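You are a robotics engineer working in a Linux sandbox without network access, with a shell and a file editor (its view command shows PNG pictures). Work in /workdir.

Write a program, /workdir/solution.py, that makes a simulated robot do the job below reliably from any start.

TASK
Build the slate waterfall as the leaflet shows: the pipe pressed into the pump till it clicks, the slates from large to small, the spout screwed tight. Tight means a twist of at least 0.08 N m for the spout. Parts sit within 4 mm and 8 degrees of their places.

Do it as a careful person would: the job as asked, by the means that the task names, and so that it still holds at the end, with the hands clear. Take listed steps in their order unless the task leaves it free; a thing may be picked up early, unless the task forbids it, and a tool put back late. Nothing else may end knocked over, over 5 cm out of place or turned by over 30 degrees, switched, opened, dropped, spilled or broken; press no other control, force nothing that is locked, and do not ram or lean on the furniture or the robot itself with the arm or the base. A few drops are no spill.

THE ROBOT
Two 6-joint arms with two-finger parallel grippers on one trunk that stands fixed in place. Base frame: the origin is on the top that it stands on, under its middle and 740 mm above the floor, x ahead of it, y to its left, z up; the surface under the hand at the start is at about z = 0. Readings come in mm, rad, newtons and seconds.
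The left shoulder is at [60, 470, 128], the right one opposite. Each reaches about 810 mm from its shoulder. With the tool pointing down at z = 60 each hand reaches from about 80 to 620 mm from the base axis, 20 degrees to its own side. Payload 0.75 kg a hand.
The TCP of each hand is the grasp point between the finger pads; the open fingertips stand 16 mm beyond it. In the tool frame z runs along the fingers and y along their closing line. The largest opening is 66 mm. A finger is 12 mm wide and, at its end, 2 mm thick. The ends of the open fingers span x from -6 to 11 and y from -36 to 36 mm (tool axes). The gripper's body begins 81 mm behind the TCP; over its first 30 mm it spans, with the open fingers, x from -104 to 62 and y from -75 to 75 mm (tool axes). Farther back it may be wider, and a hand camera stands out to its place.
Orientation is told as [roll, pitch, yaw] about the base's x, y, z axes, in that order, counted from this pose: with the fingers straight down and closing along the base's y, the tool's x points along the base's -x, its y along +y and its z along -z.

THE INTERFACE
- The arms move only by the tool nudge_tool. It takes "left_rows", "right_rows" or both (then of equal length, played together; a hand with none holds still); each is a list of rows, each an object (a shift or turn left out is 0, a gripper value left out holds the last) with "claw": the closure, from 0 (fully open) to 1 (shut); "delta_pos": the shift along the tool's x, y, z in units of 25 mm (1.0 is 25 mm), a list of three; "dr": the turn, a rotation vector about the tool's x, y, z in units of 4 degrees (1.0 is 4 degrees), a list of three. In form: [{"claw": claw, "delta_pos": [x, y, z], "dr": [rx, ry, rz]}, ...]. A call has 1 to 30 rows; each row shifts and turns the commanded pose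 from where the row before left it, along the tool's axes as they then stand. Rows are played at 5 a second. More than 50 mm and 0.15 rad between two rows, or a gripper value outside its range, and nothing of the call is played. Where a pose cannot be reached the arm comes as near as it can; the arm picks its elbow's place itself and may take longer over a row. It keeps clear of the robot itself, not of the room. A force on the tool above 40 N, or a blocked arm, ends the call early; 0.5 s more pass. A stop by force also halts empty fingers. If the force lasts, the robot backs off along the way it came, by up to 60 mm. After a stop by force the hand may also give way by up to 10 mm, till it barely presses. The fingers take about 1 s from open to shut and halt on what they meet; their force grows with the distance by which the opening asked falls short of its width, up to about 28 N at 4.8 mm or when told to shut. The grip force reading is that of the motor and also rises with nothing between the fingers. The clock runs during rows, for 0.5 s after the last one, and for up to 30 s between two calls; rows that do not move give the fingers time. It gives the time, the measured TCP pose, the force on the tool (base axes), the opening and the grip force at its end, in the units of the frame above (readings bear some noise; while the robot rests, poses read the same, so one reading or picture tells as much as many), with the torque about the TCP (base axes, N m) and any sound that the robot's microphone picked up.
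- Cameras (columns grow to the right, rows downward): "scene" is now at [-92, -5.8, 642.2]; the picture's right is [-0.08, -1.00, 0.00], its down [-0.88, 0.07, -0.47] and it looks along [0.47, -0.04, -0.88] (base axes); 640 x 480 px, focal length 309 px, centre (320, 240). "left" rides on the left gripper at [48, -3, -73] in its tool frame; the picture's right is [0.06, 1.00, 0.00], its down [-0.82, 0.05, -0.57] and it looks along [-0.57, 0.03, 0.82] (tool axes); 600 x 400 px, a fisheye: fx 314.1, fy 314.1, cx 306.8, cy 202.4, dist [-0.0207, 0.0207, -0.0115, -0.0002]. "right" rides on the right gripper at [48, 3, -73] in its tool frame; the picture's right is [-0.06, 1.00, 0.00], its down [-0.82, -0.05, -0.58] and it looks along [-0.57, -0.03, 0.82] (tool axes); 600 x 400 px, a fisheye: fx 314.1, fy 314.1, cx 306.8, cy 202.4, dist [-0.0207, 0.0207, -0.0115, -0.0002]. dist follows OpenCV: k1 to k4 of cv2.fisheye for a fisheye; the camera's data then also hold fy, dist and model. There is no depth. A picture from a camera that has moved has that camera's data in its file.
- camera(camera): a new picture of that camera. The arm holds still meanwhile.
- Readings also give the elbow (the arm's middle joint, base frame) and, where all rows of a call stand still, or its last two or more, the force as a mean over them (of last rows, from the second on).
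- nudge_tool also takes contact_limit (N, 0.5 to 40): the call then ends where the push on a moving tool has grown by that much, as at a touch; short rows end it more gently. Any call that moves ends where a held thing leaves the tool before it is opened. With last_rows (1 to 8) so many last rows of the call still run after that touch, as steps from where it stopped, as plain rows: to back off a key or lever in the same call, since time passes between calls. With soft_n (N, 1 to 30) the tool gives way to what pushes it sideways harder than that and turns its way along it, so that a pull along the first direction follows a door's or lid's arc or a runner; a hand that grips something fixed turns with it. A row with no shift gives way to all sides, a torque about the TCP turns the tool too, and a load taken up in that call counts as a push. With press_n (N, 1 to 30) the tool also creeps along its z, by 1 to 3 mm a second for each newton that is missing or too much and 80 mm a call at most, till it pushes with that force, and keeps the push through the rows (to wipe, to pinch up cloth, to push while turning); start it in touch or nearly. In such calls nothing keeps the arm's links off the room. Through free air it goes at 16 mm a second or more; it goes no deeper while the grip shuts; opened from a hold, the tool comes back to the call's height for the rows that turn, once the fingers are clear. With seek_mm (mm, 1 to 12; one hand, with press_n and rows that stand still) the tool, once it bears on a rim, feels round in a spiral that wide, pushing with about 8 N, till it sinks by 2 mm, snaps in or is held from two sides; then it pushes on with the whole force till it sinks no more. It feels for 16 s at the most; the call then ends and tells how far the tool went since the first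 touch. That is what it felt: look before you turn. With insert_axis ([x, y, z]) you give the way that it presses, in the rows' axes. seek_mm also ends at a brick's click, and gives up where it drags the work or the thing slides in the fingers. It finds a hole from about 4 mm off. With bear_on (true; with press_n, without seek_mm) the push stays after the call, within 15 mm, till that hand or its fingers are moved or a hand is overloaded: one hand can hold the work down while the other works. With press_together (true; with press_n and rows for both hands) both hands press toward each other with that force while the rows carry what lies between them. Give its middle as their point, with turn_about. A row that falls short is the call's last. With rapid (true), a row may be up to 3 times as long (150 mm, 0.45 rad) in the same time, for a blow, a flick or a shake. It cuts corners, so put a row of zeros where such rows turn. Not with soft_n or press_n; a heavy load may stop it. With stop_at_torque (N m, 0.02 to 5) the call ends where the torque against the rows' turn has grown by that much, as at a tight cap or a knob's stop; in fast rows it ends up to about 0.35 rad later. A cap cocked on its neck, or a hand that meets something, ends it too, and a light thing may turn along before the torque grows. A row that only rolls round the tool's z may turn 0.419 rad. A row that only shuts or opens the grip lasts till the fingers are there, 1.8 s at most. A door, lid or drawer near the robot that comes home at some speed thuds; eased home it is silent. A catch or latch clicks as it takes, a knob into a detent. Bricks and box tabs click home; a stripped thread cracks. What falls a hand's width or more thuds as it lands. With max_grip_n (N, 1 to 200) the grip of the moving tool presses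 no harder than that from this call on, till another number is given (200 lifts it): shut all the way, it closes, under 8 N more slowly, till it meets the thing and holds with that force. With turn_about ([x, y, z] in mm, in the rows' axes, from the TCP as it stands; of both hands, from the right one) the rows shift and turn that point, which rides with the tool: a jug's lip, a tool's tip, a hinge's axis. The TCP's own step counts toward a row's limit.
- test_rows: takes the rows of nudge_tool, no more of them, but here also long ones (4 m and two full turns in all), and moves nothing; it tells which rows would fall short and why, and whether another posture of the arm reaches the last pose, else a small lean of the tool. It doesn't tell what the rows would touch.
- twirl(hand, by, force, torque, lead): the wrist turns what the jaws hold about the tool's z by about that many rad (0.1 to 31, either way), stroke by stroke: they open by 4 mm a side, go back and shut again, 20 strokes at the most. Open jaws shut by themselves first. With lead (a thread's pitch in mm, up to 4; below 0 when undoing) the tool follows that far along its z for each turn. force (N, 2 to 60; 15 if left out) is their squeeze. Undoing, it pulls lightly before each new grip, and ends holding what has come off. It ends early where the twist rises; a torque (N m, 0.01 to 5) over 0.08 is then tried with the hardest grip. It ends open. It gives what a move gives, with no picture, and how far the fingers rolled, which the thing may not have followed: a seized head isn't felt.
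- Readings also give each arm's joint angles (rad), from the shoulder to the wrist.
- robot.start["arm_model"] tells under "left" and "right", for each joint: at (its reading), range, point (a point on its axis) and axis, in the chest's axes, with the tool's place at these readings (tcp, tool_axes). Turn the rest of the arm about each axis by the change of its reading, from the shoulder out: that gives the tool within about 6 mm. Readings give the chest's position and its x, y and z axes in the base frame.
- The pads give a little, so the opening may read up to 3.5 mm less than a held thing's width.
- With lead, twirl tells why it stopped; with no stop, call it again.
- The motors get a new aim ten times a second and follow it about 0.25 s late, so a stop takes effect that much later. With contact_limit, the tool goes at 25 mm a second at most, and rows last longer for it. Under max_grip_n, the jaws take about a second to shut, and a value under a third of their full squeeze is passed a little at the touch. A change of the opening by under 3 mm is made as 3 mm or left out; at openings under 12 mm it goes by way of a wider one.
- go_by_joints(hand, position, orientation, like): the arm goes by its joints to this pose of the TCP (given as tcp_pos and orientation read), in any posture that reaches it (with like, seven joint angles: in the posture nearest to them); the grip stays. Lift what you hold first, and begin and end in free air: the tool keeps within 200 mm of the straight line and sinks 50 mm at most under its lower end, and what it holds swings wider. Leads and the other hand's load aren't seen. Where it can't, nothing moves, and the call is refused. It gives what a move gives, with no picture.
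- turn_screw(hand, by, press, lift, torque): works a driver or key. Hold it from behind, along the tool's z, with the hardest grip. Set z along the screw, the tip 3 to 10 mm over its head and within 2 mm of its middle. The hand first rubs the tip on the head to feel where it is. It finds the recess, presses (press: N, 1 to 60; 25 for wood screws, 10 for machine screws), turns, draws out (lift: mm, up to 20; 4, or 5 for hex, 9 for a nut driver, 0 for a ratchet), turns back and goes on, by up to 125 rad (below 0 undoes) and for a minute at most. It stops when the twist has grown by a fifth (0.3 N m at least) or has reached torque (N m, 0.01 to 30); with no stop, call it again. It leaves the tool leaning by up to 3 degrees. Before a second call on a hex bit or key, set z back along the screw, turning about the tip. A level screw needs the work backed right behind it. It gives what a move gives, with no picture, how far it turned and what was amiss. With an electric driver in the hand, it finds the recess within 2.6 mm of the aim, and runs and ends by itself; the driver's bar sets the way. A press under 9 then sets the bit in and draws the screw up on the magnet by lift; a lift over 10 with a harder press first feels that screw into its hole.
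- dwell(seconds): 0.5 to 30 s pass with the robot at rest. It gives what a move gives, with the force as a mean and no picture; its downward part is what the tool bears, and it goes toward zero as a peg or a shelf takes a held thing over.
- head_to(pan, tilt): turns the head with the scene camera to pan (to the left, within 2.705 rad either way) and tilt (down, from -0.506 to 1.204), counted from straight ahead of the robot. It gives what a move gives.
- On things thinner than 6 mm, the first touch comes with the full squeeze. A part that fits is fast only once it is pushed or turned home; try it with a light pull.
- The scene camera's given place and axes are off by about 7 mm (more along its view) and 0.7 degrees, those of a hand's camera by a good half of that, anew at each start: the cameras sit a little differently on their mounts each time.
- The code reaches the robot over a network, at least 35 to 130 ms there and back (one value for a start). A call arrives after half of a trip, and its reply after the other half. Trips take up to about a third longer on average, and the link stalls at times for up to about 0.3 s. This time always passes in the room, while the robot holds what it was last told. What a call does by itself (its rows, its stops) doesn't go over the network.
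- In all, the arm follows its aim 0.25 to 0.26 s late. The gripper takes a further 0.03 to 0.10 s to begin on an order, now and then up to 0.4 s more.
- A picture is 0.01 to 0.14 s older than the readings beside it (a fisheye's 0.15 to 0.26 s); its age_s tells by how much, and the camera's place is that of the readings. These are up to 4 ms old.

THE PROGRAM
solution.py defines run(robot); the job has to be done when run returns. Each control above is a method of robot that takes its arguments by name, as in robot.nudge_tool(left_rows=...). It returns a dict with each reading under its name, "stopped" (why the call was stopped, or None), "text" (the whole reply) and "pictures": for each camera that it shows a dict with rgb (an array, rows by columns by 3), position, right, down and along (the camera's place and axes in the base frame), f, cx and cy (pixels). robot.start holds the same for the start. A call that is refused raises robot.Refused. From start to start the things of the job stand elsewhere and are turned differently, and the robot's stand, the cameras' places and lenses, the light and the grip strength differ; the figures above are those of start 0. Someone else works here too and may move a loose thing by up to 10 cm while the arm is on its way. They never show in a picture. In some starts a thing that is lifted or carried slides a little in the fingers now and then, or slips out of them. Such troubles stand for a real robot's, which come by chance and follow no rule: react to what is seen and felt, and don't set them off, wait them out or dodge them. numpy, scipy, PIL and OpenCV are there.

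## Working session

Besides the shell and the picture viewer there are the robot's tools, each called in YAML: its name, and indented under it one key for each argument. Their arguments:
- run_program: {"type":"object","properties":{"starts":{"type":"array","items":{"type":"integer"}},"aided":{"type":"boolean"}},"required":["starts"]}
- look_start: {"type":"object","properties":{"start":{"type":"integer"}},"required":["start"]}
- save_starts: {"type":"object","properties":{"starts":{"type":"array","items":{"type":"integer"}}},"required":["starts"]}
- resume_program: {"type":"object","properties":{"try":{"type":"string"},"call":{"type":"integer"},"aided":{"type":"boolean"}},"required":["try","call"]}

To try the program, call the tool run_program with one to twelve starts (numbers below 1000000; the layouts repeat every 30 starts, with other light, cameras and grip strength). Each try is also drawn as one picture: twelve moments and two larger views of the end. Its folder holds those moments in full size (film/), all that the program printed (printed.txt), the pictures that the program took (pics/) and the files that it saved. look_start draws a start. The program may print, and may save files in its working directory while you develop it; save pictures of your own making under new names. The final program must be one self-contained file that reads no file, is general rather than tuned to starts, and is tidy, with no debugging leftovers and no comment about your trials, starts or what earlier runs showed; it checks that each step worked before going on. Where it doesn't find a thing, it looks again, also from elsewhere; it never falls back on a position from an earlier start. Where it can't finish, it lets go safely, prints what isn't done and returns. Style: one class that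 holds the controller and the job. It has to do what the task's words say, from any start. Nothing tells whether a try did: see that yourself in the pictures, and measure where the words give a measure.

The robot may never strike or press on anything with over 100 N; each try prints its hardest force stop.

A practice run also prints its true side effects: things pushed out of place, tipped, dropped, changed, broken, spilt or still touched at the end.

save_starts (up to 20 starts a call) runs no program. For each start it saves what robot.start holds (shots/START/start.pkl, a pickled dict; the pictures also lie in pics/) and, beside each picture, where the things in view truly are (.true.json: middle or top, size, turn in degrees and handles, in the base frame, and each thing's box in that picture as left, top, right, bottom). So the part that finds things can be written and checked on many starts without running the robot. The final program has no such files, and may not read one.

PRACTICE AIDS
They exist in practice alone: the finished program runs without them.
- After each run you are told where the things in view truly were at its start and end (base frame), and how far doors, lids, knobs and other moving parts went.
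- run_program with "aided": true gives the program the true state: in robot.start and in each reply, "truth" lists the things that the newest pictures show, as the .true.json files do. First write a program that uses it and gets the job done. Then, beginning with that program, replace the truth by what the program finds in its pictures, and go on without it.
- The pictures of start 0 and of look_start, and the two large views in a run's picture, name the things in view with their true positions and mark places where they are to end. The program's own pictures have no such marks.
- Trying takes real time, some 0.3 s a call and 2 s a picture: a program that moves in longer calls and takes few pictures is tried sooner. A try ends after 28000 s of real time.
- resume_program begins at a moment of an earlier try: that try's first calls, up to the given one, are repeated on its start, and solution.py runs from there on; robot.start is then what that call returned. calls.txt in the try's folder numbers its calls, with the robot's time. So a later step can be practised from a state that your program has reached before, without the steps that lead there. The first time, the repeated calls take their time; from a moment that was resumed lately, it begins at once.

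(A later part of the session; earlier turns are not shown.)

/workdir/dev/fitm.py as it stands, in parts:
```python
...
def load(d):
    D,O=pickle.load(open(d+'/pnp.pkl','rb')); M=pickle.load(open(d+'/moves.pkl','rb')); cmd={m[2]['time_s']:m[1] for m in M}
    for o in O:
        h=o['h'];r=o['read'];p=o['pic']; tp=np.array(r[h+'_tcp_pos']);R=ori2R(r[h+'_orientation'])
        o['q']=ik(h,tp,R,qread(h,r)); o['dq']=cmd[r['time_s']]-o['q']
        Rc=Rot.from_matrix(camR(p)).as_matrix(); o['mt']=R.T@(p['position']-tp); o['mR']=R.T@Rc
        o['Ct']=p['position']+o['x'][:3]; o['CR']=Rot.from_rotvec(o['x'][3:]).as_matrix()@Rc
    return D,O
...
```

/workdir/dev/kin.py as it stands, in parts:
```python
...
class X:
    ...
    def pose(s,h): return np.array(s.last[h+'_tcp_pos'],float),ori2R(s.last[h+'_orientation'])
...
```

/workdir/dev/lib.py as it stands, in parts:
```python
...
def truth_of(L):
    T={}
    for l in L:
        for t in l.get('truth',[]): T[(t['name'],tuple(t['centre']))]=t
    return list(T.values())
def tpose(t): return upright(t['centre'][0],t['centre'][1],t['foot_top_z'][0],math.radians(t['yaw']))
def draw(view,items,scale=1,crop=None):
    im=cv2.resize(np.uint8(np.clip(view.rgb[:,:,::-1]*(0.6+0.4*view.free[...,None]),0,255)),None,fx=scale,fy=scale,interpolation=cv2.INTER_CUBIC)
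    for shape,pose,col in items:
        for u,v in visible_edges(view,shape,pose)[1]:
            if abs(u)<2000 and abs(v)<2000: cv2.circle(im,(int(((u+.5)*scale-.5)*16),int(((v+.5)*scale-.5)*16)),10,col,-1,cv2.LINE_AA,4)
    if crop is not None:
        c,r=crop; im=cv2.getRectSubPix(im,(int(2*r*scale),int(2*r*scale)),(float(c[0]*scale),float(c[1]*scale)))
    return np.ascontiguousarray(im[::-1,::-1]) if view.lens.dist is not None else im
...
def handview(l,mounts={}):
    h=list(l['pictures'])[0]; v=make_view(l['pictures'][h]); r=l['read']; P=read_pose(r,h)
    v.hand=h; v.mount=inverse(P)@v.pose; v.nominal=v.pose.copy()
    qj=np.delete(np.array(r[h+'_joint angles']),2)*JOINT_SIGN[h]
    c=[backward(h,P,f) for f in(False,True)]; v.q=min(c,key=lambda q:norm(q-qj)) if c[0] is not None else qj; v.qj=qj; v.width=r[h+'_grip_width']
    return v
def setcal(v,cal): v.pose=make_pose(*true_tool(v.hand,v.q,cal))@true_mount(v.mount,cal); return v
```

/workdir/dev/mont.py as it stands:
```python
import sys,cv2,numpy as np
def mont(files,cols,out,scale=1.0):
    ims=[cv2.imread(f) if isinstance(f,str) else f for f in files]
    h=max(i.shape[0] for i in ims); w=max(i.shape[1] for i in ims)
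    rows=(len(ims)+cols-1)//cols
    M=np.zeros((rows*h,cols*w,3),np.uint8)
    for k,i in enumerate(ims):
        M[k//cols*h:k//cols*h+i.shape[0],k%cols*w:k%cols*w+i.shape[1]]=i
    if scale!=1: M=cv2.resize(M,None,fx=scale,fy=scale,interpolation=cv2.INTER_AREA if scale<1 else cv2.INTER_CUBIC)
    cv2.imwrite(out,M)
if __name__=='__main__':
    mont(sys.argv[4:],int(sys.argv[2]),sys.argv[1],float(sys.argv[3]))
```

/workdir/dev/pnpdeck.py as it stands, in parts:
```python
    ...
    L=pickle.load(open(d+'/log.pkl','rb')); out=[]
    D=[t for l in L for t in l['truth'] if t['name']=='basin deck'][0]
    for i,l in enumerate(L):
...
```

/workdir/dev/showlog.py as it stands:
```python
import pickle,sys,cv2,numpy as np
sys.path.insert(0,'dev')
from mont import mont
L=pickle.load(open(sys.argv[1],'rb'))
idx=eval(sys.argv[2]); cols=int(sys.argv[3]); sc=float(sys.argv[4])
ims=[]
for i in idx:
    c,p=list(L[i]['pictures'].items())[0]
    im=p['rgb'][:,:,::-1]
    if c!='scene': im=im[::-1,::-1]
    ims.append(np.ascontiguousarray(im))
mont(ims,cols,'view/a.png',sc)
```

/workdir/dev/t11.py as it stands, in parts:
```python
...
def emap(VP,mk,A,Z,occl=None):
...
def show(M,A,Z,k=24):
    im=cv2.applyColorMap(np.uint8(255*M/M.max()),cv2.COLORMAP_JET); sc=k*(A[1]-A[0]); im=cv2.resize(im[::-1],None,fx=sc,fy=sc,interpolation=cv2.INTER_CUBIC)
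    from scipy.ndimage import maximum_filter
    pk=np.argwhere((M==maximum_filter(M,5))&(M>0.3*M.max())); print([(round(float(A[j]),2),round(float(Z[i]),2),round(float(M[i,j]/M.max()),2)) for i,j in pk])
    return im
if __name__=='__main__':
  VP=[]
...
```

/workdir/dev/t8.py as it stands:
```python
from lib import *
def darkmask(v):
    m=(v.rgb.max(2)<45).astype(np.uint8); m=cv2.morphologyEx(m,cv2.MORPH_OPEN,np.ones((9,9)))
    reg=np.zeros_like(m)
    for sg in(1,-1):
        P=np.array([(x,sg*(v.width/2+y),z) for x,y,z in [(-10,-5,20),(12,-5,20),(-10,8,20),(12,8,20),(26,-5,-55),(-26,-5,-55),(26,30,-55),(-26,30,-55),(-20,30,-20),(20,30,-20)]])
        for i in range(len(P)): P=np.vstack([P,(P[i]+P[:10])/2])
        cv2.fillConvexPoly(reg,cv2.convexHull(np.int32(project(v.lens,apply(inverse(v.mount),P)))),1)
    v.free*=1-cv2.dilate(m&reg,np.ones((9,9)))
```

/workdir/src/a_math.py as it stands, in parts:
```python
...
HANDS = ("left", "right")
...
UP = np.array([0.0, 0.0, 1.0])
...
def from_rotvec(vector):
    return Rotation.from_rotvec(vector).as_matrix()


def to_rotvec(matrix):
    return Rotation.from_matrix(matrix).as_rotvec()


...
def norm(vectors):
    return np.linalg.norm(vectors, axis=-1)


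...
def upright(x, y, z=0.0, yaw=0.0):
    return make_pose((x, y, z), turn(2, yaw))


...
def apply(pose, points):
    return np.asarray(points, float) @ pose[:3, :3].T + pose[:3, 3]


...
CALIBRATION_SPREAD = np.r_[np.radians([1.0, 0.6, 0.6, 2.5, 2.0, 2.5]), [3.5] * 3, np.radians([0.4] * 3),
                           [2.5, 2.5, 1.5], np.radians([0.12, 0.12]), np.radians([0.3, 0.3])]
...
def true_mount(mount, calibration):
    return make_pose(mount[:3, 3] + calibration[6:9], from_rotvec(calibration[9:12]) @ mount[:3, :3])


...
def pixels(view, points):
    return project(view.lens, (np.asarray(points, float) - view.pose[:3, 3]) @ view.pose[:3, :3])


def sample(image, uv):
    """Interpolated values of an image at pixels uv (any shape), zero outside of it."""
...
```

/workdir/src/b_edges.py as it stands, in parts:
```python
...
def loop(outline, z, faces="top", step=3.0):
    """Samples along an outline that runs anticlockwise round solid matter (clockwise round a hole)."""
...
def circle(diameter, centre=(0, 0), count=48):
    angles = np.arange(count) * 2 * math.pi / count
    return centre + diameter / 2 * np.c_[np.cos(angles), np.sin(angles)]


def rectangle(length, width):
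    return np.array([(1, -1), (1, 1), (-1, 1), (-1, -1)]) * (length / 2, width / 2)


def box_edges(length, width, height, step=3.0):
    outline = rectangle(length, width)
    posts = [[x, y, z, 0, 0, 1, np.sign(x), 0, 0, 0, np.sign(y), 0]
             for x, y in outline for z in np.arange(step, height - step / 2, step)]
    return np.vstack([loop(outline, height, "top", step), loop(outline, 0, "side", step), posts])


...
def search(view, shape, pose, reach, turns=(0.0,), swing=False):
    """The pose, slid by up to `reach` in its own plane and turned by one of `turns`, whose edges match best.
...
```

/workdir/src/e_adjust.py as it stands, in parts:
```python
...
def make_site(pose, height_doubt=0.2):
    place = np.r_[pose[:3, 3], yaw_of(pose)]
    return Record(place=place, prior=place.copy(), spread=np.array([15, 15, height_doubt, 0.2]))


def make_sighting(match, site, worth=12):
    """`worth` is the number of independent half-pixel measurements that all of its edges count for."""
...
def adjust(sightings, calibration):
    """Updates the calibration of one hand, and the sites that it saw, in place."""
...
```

```bash
cd /workdir; cat > dev/t12.py <<'E'
from lib import *
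from t8 import darkmask
B=Record(edges=np.vstack([box_edges(220,160,56,6),loop(rectangle(210,150)[::-1],56,"top",6)]),profile=[],middle=56,tint=np.array([-1,.6,.4]))
out={}
for s in (0,30,20,21):
    L=pickle.load(open(f'runs/014_start{s}/log.pkl','rb')); out[s]={}; sites={}; last=None
    for i,l in enumerate(L):
        for t in l['truth']:
            if t['name']=='waterfall basin':
                if last is None or t['centre']!=last['centre']: print(s,i,l['tag'],l['read']['time_s'],t['centre'],l['read']['left_tcp_pos'])
                last=t
        l['basin']=last
    for h in HANDS:
        cal=np.zeros(19); idx=[i for i,l in enumerate(L) if h in l['pictures'] and l['tag']=='waterfall basin']; V=[handview(L[i]) for i in idx]; M=np.mean([v.mount for v in V],0); M[:3,:3]=from_rotvec(to_rotvec(M[:3,:3]))
        for v in V: v.mount=M; darkmask(v)
        S={}
        for rnd in range(2):
            o=[]
            for k,v in enumerate(V):
                T=L[idx[k]]['basin']; key=tuple(T['centre'])
                if key not in sites: sites[key]=make_site(tpose(T)); sites[key].spread[:2]=0.4; sites[key].spread[3]=0.006
                site=sites[key]; setcal(v,cal); P=upright(*site.place)
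                if rnd==0:
                    p,sc=search(v,B,P,60 if not S else 30,np.radians(np.arange(-6,7,2)),True)
                    f=fit([v],B,p,[30,30,8,.05,.05,.1],(10,8,5,3,2,2))
                else: f=fit([v],B,P,[5,5,5,.02,.02,.02],(3,2,2))
                o.append('%.2f'%f.support)
                if f.support>0.7: S[k]=make_sighting(f.matches[0],site); e=adjust(list(S.values()),cal)
                else: S.pop(k,None)
        print(s,h,*o,'rms',np.round(e,2)); print('    ',cal/CALIBRATION_SPREAD); out[s][h]=(cal,M)
pickle.dump(out,open('dev/cal2.pkl','wb'))
E
python3 dev/t12.py; cat > dev/t13.py <<'E'
from lib import *
C=pickle.load(open('dev/cal2.pkl','rb')); ims=[]
s=int(sys.argv[1]); L=pickle.load(open(f'runs/014_start{s}/log.pkl','rb')); T=truth_of(L)+[dict(name='spout',centre=[336,-222,15])]
for l in L:
    if l['tag'] in sys.argv[2:]:
        v=handview(l); cal,v.mount=C[s][v.hand]; setcal(v,cal); v.rgb=255*(v.rgb/255).clip(0,1)**0.7
        c=min([pixels(v,np.array(t['centre'],float)*(1,1,0)+z*UP) for t in T if t['name']==l['tag'] for z in((25,150) if 'pipe' in l['tag'] else (t['centre'][2],))],key=lambda u:norm(u-(306,202)))
        r=80 if 'cup' in l['tag'] else 50 if l['tag'] in('spout','spacer') else 67
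        ims.append(draw(v,[],300/2/r,(c,r)))
mont(ims,6,'view/a.png')
E
python3 dev/t13.py 30 'cordless pump' 'filter jacket' 'riser pipe' 'plant cup' spout spacer
```

```text
0 0  8.6 [178.0, 9.0, 28.0] [249.6, 490.3, 298.2]
0 left 0.81 0.65 0.87 0.90 0.90 0.84 0.78 0.78 rms [0.36 0.54 0.39 0.31 0.52 0.57 0.39]
     [ 0.09  0.28 -0.5   0.29  0.66 -0.71 -0.15  0.78 -0.76 -0.49  0.6  -0.19  0.18 -0.87 -0.62  0.05  0.83  0.39 -0.2 ]
0 right 0.94 0.74 0.91 0.94 0.98 0.88 0.90 0.85 rms [0.35 0.34 0.36 0.35 0.29 0.43 0.34 0.31]
     [-1.65 -0.85 -0.02  2.02  0.22  0.97 -0.59 -0.94  0.11 -0.84  0.04  0.24  0.47 -1.45 -0.36  0.68  1.03  0.72 -0.2 ]
30 0  8.6 [178.0, 9.0, 28.0] [251.1, 490.9, 297.6]
30 left 0.90 0.70 0.90 0.96 0.98 0.91 0.88 0.83 rms [0.32 0.44 0.38 0.35 0.44 0.56 0.43]
     [ 0.11  0.33 -0.6   0.29  0.67 -0.92 -0.95  0.48  0.35  0.13  0.25 -0.19  0.12 -0.68 -0.47 -0.4   1.26  0.49 -0.26]
30 right 0.95 0.86 0.90 0.91 0.97 0.90 0.94 0.85 rms [0.39 0.41 0.48 0.34 0.34 0.53 0.38 0.41]
     [-1.65 -0.66  0.21  2.01  0.14  0.82  0.79  0.07  0.19 -0.75 -0.02  0.13  0.43 -1.49  0.31  1.    0.84  0.78 -0.24]
20 0  8.9 [270.0, -2.0, 28.0] [249.9, 489.2, 297.5]
20 18 filter jacket 91.7 [232.0, 14.0, 28.0] [134.1, 211.4, 89.3]
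20 left 0.88 0.90 0.92 0.95 0.71 0.98 0.91 0.76 0.95 rms [0.36 0.49 0.47 0.31 0.33 0.34 0.4  0.44 0.43]
     [ 1.05 -0.67  0.22 -1.24 -0.07  0.53  0.26 -0.55  0.   -0.52  0.17  0.14 -0.22  1.1  -0.31 -0.33  1.04 -0.13  0.09]
20 right 0.94 0.91 0.71 0.96 0.91 0.73 0.88 0.83 0.89 rms [0.33 0.41 0.25 0.23 0.34 0.39 0.38 0.33 0.32]
     [-0.35 -0.19  0.45  0.39  0.01  0.2   1.15 -0.12 -0.73  1.25 -0.99  0.05  0.63 -0.39  0.19  0.28 -0.67  0.34  0.18]
21 0  8.4 [272.0, 67.0, 28.0] [250.6, 491.1, 299.6]
21 left 0.91 0.93 0.86 0.82 0.88 0.94 0.89 0.93 0.86 0.95 rms [0.33 0.28 0.36 0.38 0.32 0.22 0.43 0.39 0.32 0.36]
     [ 0.82  0.02 -0.18 -1.32 -0.6   0.11 -1.07  0.52  0.28 -0.04 -0.14 -0.03 -0.96  1.36  0.53 -0.74  0.6   0.3  -0.21]
21 right 0.89 0.98 0.91 rms [0.25 0.29 0.43]
     [ 1.14  0.81 -0.09 -1.4   0.1   1.03 -0.28 -0.07 -0.38  0.09  0.96  0.17  0.11  0.87  0.17 -0.21  0.07  0.07 -0.06]
```

View /workdir/view/a.png

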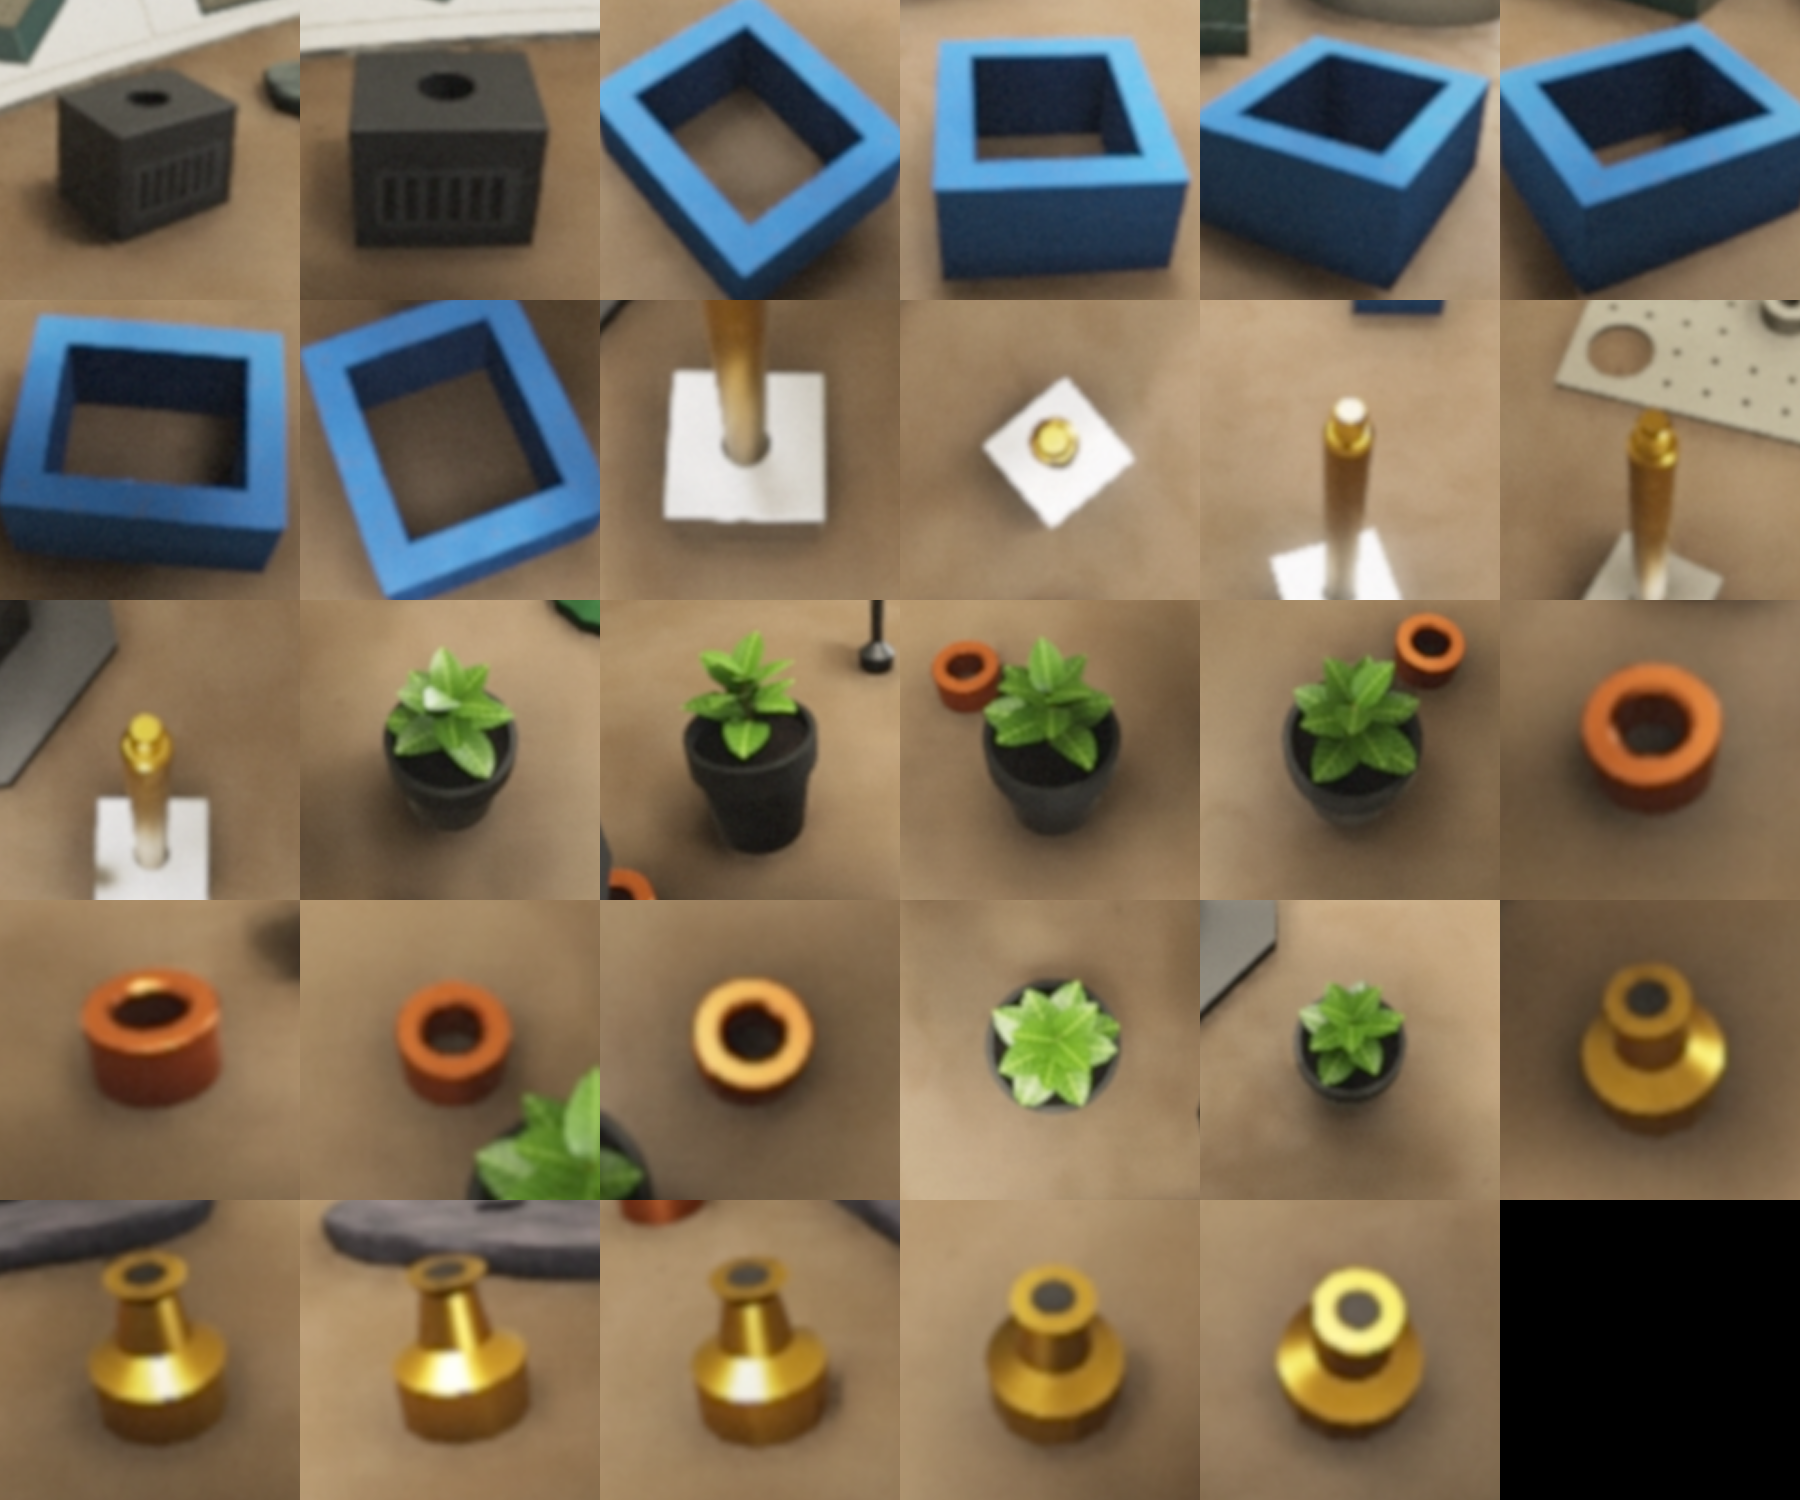

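```bash
cd /workdir; cat > dev/shapes0.py <<'E'
def S(edges,middle,profile=(),tint=None): return Record(edges=np.vstack(edges),middle=middle,profile=list(profile),tint=None if tint is None else np.array(tint))
def ring(d,z,faces='top',c=(0,0)): return loop(circle(d,c),z,faces,2.5)
def hole(d,z,c=(0,0)): return loop(circle(d,c)[::-1],z,'top',2.5)
def sup(l,w,n=3.2):
    a=np.linspace(0,2*np.pi,64,endpoint=False); r=(abs(np.cos(a)/l*2)**n+abs(np.sin(a)/w*2)**n)**(-1/n); return np.c_[r*np.cos(a),r*np.sin(a)]
SH={'waterfall basin':S([box_edges(220,160,56,6),loop(rectangle(210,150)[::-1],56,"top",6)],56,tint=[-1,.6,.4]),
 'cordless pump':S([box_edges(40,32,34),hole(12.6,34)],34),
 'filter jacket':S([box_edges(58,50,26),loop(rectangle(42,34)[::-1],26)],26),
 'basin deck':S([loop(rectangle(208,148),4,'top',6),hole(35,4,(78,46)),hole(35,4,(-78,-46)),ring(26,21),hole(14,21)],4),
 'spacer':S([ring(24,14),hole(14,14),ring(24,0,'side')],14,[(12,0,12,14)]),
 'spout':S([ring(14,30),hole(7,30)],20,[(12,0,12,11)]),
 'plant cup':S([ring(38,36)],36,[(13,0,17,28)]),
 'riser pipe':S([ring(8,163)],163,[(6,35,6,154)]),
 }
for n,l,w in(('largest',124,56),('large',106,52),('middle',88,48),('small',70,44),('smallest',52,40)): SH[n+' slate']=S([loop(sup(l,w),8),hole(14,10)],10)
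E
cat > dev/t14.py <<'E'
from lib import *
from t8 import darkmask
exec(open(sys.argv[1]).read())
C=pickle.load(open('dev/cal2.pkl','rb')); OUT=[]
for s in C:
    L=pickle.load(open(f'runs/014_start{s}/log.pkl','rb')); T=truth_of(L)+[dict(name='spout',centre=[336,-222,15],yaw=0,foot_top_z=[0,30])]
    for h in HANDS:
        cal,M=C[s][h]; sites={}; items=[]
        for i,l in enumerate(L):
            if h in l['pictures'] and l['tag'] in SH:
                v=handview(l); v.mount=M; darkmask(v); setcal(v,cal)
                c=[t for t in T if t['name']==l['tag']]
                if 'basin' in l['tag'] and s==20 and 'deck' not in l['tag']: c=[c[0] if h=='left' else c[-1]]
                t=min(c,key=lambda t:norm(pixels(v,t['centre'])-(306,202))); key=tuple(t['centre'])
                if key not in sites:
                    P=tpose(t); P[2,3]=0; sites[key]=make_site(P); sites[key].spread[:2]=0.4 if t['name']!='spout' else 5; sites[key].spread[3]=0.006
                items.append((v,l['tag'],sites[key],i))
        for rnd in range(2):
            G=[]
            for v,n,site,i in items:
                setcal(v,cal); P=upright(*site.place); p,sc=search(v,SH[n],P,5 if rnd==0 else 2)
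                f=fit([v],SH[n],p,[3,3,2,.01,.01,.01],(3,2,2)); v.sup=f.support
                if f.support>0.5 and n in('waterfall basin','cordless pump','filter jacket','spacer')+tuple(sys.argv[2:]): G.append(make_sighting(f.matches[0],site))
            e=adjust(G,cal)
        print(s,h,np.round(e,1),' '.join('%s %.2f'%(n.split()[0],v.sup) for v,n,_,_ in items if 'water' not in n))
        for v,n,site,i in items: setcal(v,cal); v.fields={}; v.tones=None; v.rgb=v.rgb.astype(np.float16); v.free=v.free.astype(np.uint8); OUT.append((s,n,v,upright(*site.place)))
        C[s][h]=(cal,M)
pickle.dump(OUT,open('dev/views.pkl','wb')); pickle.dump(C,open('dev/cal3.pkl','wb'))
E
python3 dev/t14.py dev/shapes0.py | cut -c1-420
cat > dev/t15.py <<'E'
from lib import *
from t11 import emap,show
V=pickle.load(open('dev/views.pkl','rb'))
for s,n,v,P in V: v.rgb=v.rgb.astype(np.float32); v.free=v.free.astype(np.float32)
def circ(c=(0,0)):
    def mk(A):
        o=circle(2,count=24); return A[:,None,None]*o[None]+c,o
    return mk
def rect(a,b):
    def mk(A):
        t=np.linspace(-.7,.7,5); o=np.repeat([(1,0),(-1,0),(0,1),(0,-1)],5,0).astype(float); base=o*(a,b)+np.abs(o[:,::-1])*np.tile(t,4)[:,None]*(a,b)
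        return base[None]+A[:,None,None]*o[None],o
    return mk
if __name__=='__main__':
  ims=[]
  for n,mk,A,Z in [('spacer',circ(),(3,16),(-2,18)),('spout',circ(),(2,16),(-2,34)),('plant cup',circ(),(10,22),(-2,44)),('riser pipe',circ(),(2,10),(145,168)),('riser pipe',rect(20,20),(-6,6),(20,40)),('cordless pump',circ(),(3,10),(28,38)),('filter jacket',rect(21,17),(-4,11),(20,31)),('basin deck',circ(),(4,18),(0,25)),('basin deck',circ((78,46)),(13,22),(-2,10)),('basin deck',rect(104,74),(-4,4),(-2,10)),('largest slate',circ(),(4,11),(4,14))]:
    A=np.arange(*A,.25); Z=np.arange(*Z,.25); print(n,end=' '); ims.append(show(emap([(v,P) for s,m,v,P in V if m==n],mk,A,Z),A,Z,10))
  mont(ims,11,'view/a.png')
E
python3 dev/t15.py
```

```text
0 left [0.4 0.4 0.5 0.3 0.5 0.5 0.6 0.5 0.6 0.4 0.4 0.4 0.5 0.5 0.4 0.5] cordless 0.81 cordless 0.80 filter 0.97 filter 0.98 filter 0.97 filter 0.97 filter 0.97 filter 0.97 basin 0.82 basin 0.79 basin 0.84 basin 0.87 riser 0.72 riser 0.84 riser 0.72 riser 0.74 riser 0.73
0 right [0.4 0.3 0.4 0.4 0.3 0.5 0.4 0.3 0.5 0.6 0.4 0.6] plant 0.61 plant 0.64 plant 0.51 plant 0.51 spacer 0.75 spacer 0.80 spacer 0.79 spacer 0.84 plant 0.92 plant 0.54 smallest 0.70 smallest 0.65 smallest 0.67 smallest 0.53 spout 0.85 spout 0.92 spout 0.89 spout 0.69 spout 0.88 spout 0.92 largest 0.74 largest 0.63 largest 0.73 largest 0.74 largest 0.77 large 0.72 large 0.70 small 0.65 small 0.64 small 0.67 small 
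30 left [0.4 0.4 0.5 0.4 0.4 0.5 0.8 0.4 0.6 0.4 0.4 0.4 0.5 0.5 0.4 0.4] cordless 0.70 cordless 0.82 filter 0.97 filter 0.98 filter 0.98 filter 0.98 filter 0.98 filter 0.97 basin 0.84 basin 0.79 basin 0.87 basin 0.91 riser 0.67 riser 0.84 riser 0.76 riser 0.60 riser 0.66
30 right [0.4 0.4 0.5 0.5 0.3 0.5 0.4 0.5 0.5 0.7 0.6 0.6] plant 0.44 plant 0.64 plant 0.41 plant 0.44 spacer 0.82 spacer 0.82 spacer 0.89 spacer 0.88 plant 0.86 plant 0.46 smallest 0.76 smallest 0.67 smallest 0.63 smallest 0.51 spout 0.88 spout 0.90 spout 0.90 spout 0.74 spout 0.90 spout 0.93 largest 0.73 largest 0.67 largest 0.72 largest 0.72 largest 0.56 large 0.70 large 0.69 small 0.64 small 0.64 small 0.70 small
20 left [0.4 2.4 0.5 0.3 0.3 0.4 0.4 0.4 0.4 0.3 0.2 0.3 0.3 0.2 0.2] cordless 0.77 filter 0.97 filter 0.97 filter 0.98 filter 0.94 filter 0.98 basin 0.84 basin 0.81 basin 0.83 basin 0.89 riser 0.83 riser 0.84 riser 0.73 riser 0.89 riser 0.64 riser 0.72 riser 0.71 riser 0.58 riser 0.71
20 right [0.3 0.3 0.4 0.2 0.2 0.4 0.3 0.4 0.4 0.5] spacer 0.71 plant 0.45 plant 0.59 plant 0.67 plant 0.49 plant 0.50 small 0.77 small 0.66 smallest 0.60 plant 0.90 plant 0.64 plant 0.54 plant 0.62 middle 0.83 middle 0.75 middle 0.73 middle 0.68 middle 0.54 middle 0.70 large 0.66 large 0.70 large 0.67 large 0.66 large 0.55 largest 0.60
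21 left [0.3 2.5 0.3 0.4 0.2 0.4 0.4 0.3 0.4 0.2 0.3 0.3 0.3] middle 0.63 filter 0.97 filter 0.98 filter 0.95 filter 0.98 riser 0.87 riser 0.90 riser 0.75 riser 0.88 riser 0.72 riser 0.67 riser 0.82 riser 0.79 riser 0.75 riser 0.69 basin 0.84 basin 0.88
21 right [0.3 0.3 0.5 0.2 0.3] smallest 0.66 smallest 0.71 smallest 0.66 smallest 0.60 smallest 0.66 spacer 0.70 spacer 0.91 large 0.85 large 0.72 large 0.72 large 0.70 largest 0.76 largest 0.73 largest 0.68 largest 0.66 largest 0.72 largest 0.82 plant 0.66 plant 0.47 plant 0.51 plant 0.56 plant 0.58 plant 0.57 plant 0.38
spacer [(3.0, -2.0, 0.36), (8.0, -1.75, 0.59), (7.25, 1.5, 0.59), (12.5, 2.0, 0.8), (4.25, 6.25, 0.57), (11.5, 8.75, 0.58), (10.25, 9.25, 0.57), (7.25, 13.25, 1.0), (7.25, 13.5, 1.0), (11.75, 14.0, 0.8)]
spout [(5.75, -2.0, 0.44), (12.5, 1.0, 0.75), (2.0, 1.5, 0.6), (2.0, 3.5, 0.6), (10.0, 5.25, 0.5), (12.25, 5.25, 0.47), (7.0, 7.5, 0.63), (4.0, 10.0, 0.61), (12.5, 11.5, 0.74), (2.0, 12.25, 0.6), (7.0, 16.25, 0.74), (2.0, 17.25, 0.42), (6.0, 21.75, 0.61), (2.0, 22.0, 0.56), (2.0, 24.25, 0.69), (5.25, 25.5, 0.72), (2.75, 26.25, 0.74), (7.0, 29.0, 0.8), (3.75, 29.25, 1.0), (2.25, 32.0, 0.66)]
plant cup [(17.75, 2.25, 0.53), (14.5, 3.25, 0.69), (19.25, 3.5, 0.51), (16.0, 8.75, 0.64), (19.5, 9.0, 0.63), (17.0, 11.0, 0.66), (16.75, 12.75, 0.66), (16.75, 14.0, 0.66), (19.0, 14.75, 0.61), (12.5, 16.25, 0.5), (10.5, 17.0, 0.53), (19.25, 17.0, 0.62), (16.75, 18.25, 0.68), (17.0, 20.75, 0.7), (11.75, 21.75, 0.59), (12.25, 23.0, 0.59), (13.75, 26.5, 0.6), (19.0, 28.25, 0.86), (13.25, 29.25, 0.61), (19.25, 29.5, 0.86), (19.5, 30.5, 0.86), (10.0, 30.75, 0.54), (13.25, 32.25, 0.64), (11.5, 33.5, 0.6), (19.75, 35.0, 0.8), (16.25, 35.5, 0.91), (11.25, 36.0, 0.57), (10.5, 36.5, 0.57), (12.5, 37.5, 0.57), (12.75, 38.25, 0.57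), (19.0, 38.25, 0.94), (16.75, 38.5, 1.0), (11.0, 38.75, 0.56), (10.0, 39.5, 0.58), (12.5, 39.5, 0.57), (17.75, 40.75, 0.98), (10.75, 41.5, 0.59), (13.0, 42.25, 0.6), (11.25, 43.25, 0.6), (10.0, 43.75, 0.57)]
riser pipe [(6.25, 145.0, 0.72), (2.0, 145.25, 0.49), (6.0, 147.75, 0.73), (2.25, 149.0, 0.76), (2.25, 151.25, 0.8), (6.0, 152.75, 0.89), (5.0, 154.5, 0.88), (4.25, 155.25, 0.87), (2.25, 157.5, 0.71), (2.5, 159.0, 0.71), (4.25, 159.0, 0.77), (3.0, 163.0, 1.0), (8.5, 163.75, 0.32), (9.75, 166.0, 0.35), (9.0, 167.75, 0.33)]
riser pipe [(2.25, 29.5, 1.0)]
cordless pump [(8.75, 28.0, 0.39), (3.0, 31.75, 0.58), (6.0, 34.25, 1.0), (3.25, 36.25, 0.6)]
filter jacket [(4.25, 20.0, 0.34), (6.75, 21.25, 0.36), (0.0, 26.25, 1.0), (8.0, 26.5, 0.65)]
basin deck [(8.25, 0.0, 0.45), (8.0, 2.25, 0.44), (5.5, 4.5, 0.46), (14.0, 6.75, 0.73), (10.5, 12.25, 0.56), (4.0, 14.25, 0.61), (10.5, 16.0, 0.58), (6.75, 21.0, 1.0), (13.5, 21.0, 0.51), (6.5, 21.25, 1.0), (6.75, 21.25, 1.0), (6.5, 21.5, 1.0), (6.75, 21.5, 1.0), (6.75, 21.75, 1.0)]
basin deck [(17.5, 6.0, 1.0), (14.0, 9.0, 0.49)]
basin deck [(0.0, 6.25, 1.0)]
largest slate [(6.5, 4.0, 0.55), (5.0, 5.0, 0.49), (4.0, 7.0, 0.49), (7.25, 10.25, 1.0)]
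```

```bash
cd /workdir; cat > dev/t16.py <<'E'
from t15 import *
ims=[]
for n in ('largest','large','middle','small','smallest'):
    for s0 in (0,20,21):
        VP=[(v,P) for s,m,v,P in V if m==n+' slate' and s==s0]
        if not VP: ims.append(np.zeros((300,600,3),np.uint8)); continue
        v,P=max(VP,key=lambda a:(a[0].pose[2,3])/norm(a[0].pose[:3,3]-a[1][:3,3]))
        x,y=np.meshgrid((np.arange(600)-300)/4.4,(150-np.arange(300))/4.4)
        im=sample(v.rgb,pixels(v,apply(P,np.dstack([x,y,0*x+10])))); ims.append(np.uint8(255*(im[:,:,::-1]/255).clip(0,1)**0.7))
mont(ims,3,'view/a.png')
E
python3 dev/t16.py
```

```text
(no output)
```

View /workdir/view/a.png

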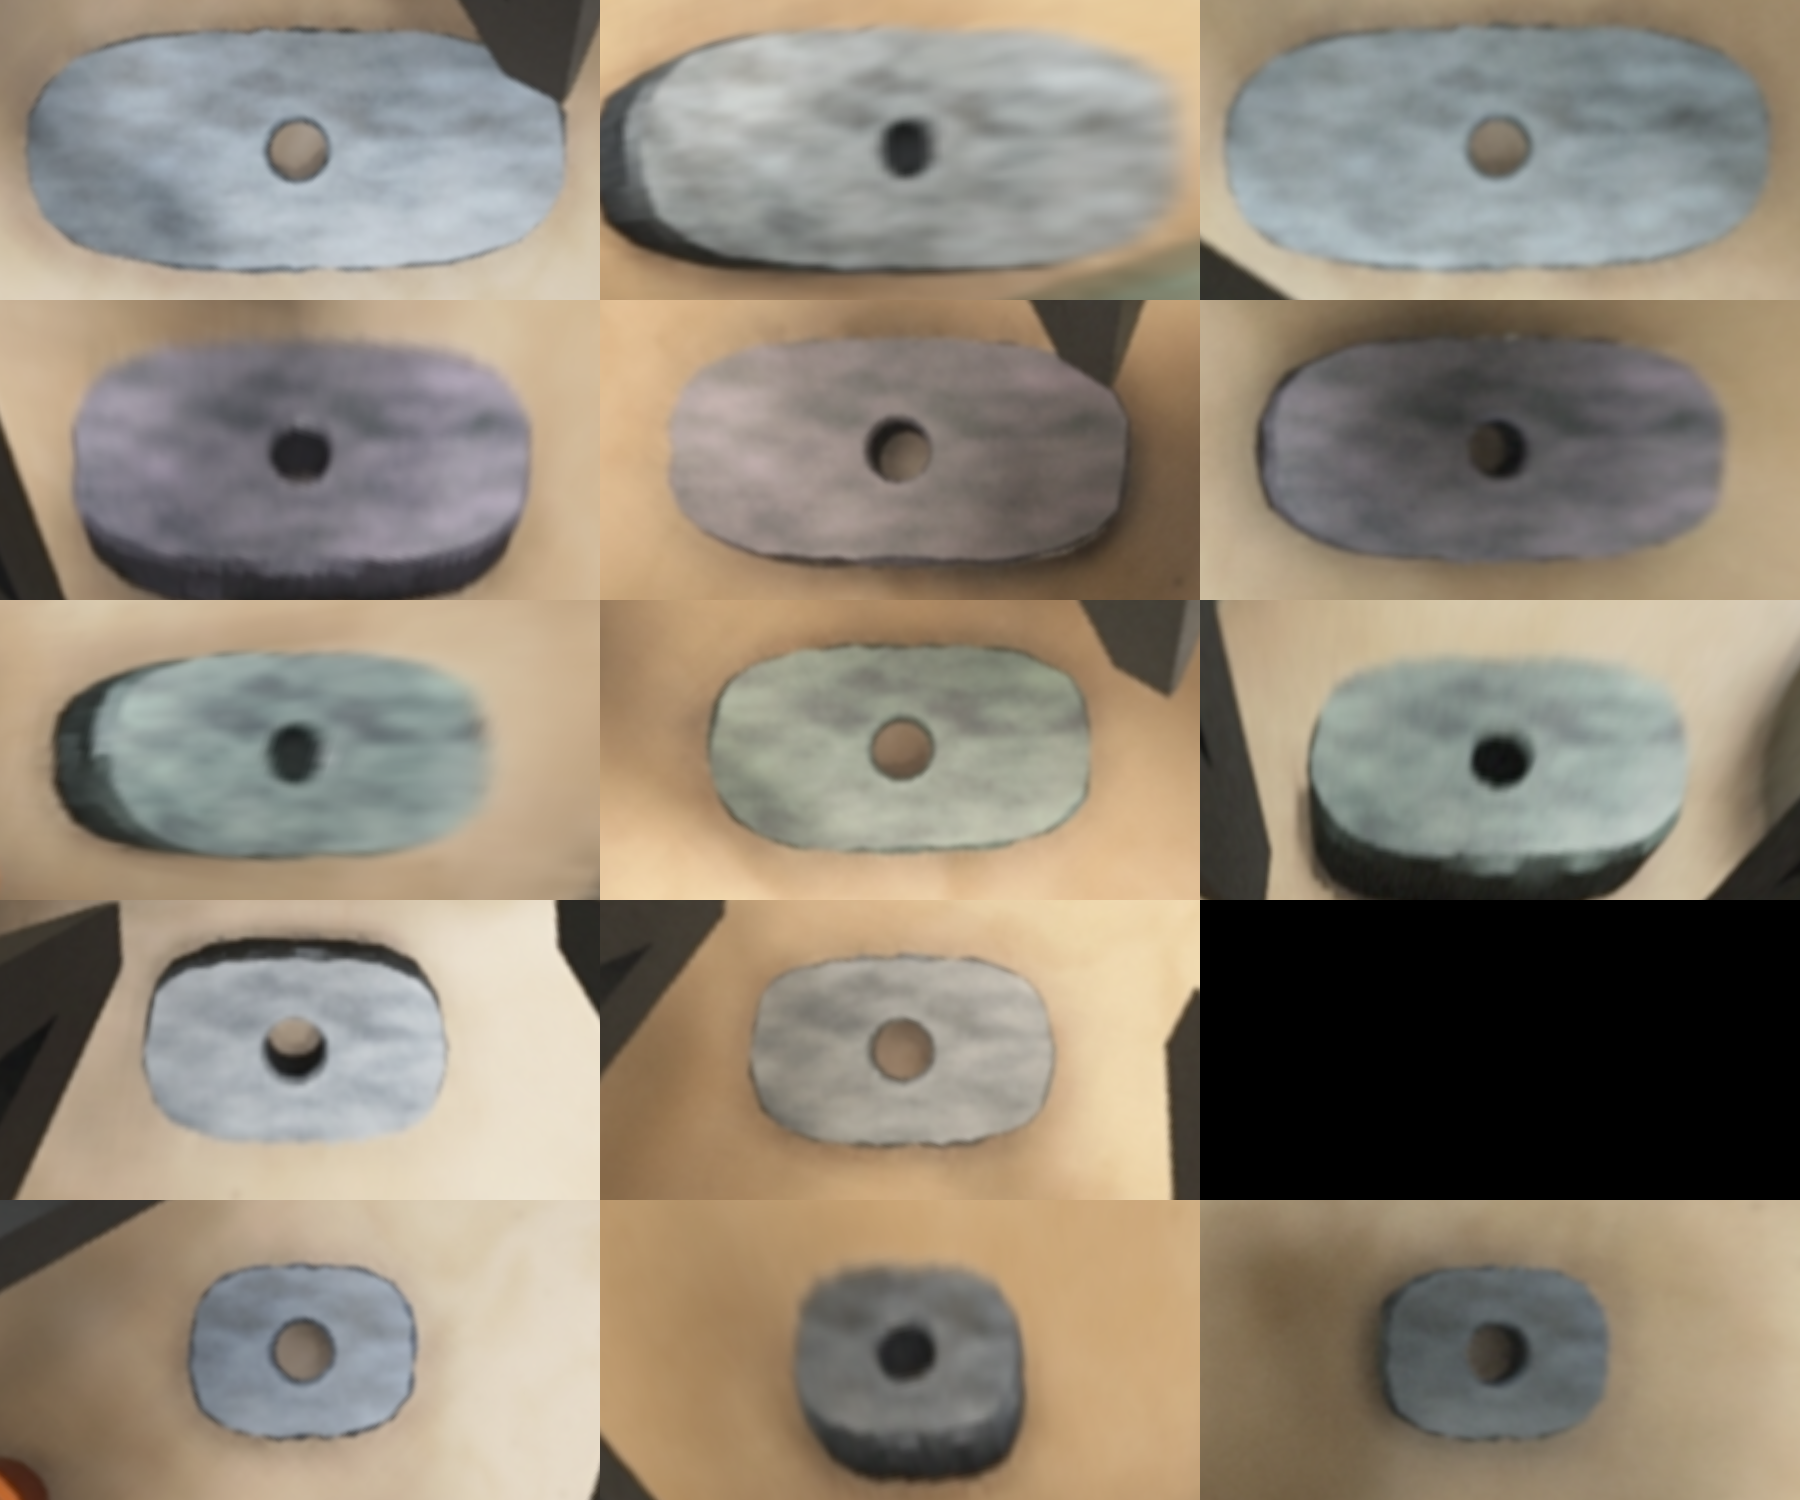

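```bash
cd /workdir; cat > dev/t17.py <<'E'
from lib import *
C=pickle.load(open('dev/cal3.pkl','rb')); ims=[]
F=np.array(eval(sys.argv[1]),float)
for s,h,ks in((30,'right',(0,2)),(21,'left',(1,4)),(20,'left',(0,3))):
    L=[l for l in pickle.load(open(f'runs/014_start{s}/log.pkl','rb')) if l['tag']=='fingers' and h in l['pictures']]
    for k in ks:
        v=handview(L[k]); cal,M=C[s][h]; v.pose=true_mount(M,cal); v.rgb=255*(v.rgb/255).clip(0,1)**0.45; print([l['read'][h+'_grip_width'] for l in L])
        im=np.uint8(cv2.resize(v.rgb[:,:,::-1],None,fx=1.5,fy=1.5))
        for sg in(1,-1):
            P=(F+(0,v.width/2,0))*(1,sg,1)
            for a,b in zip(P,P[1:]):
                for u in pixels(v,a+(b-a)*np.linspace(0,1,12)[:,None]): cv2.circle(im,tuple(np.int32(u*1.5)),1,(0,0,255),-1)
            for u in pixels(v,P): cv2.circle(im,tuple(np.int32(u*1.5)),2,(0,255,255),-1)
        ims.append(im[::-1,::-1])
mont(ims,2,'view/a.png')
E
python3 dev/t17.py "[(-25,0,-60),(-6,0,0),(-6,0,16),(6,0,16),(6,0,0),(25,0,-60),(25,22,-60),(6,3,16)]"; python3 dev/showlog.py runs/005_start0/log.pkl "[12,13,14,15,16,17]" 3 1 >/dev/null; cp view/a.png view/b.png; python3 dev/t17.py "[(-25,0,-60),(-6,0,0),(-6,0,16),(6,0,16),(6,0,0),(25,0,-60),(25,22,-60),(6,3,16)]" >/dev/null
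```

```text
[65.9, 50.0, 33.1, 16.9, 0.0]
[65.9, 50.0, 33.1, 16.9, 0.0]
[66.0, 50.0, 33.0, 17.0, 0.0]
[66.0, 50.0, 33.0, 17.0, 0.0]
[66.0, 49.9, 32.9, 17.1, 0.0]
[66.0, 49.9, 32.9, 17.1, 0.0]
```

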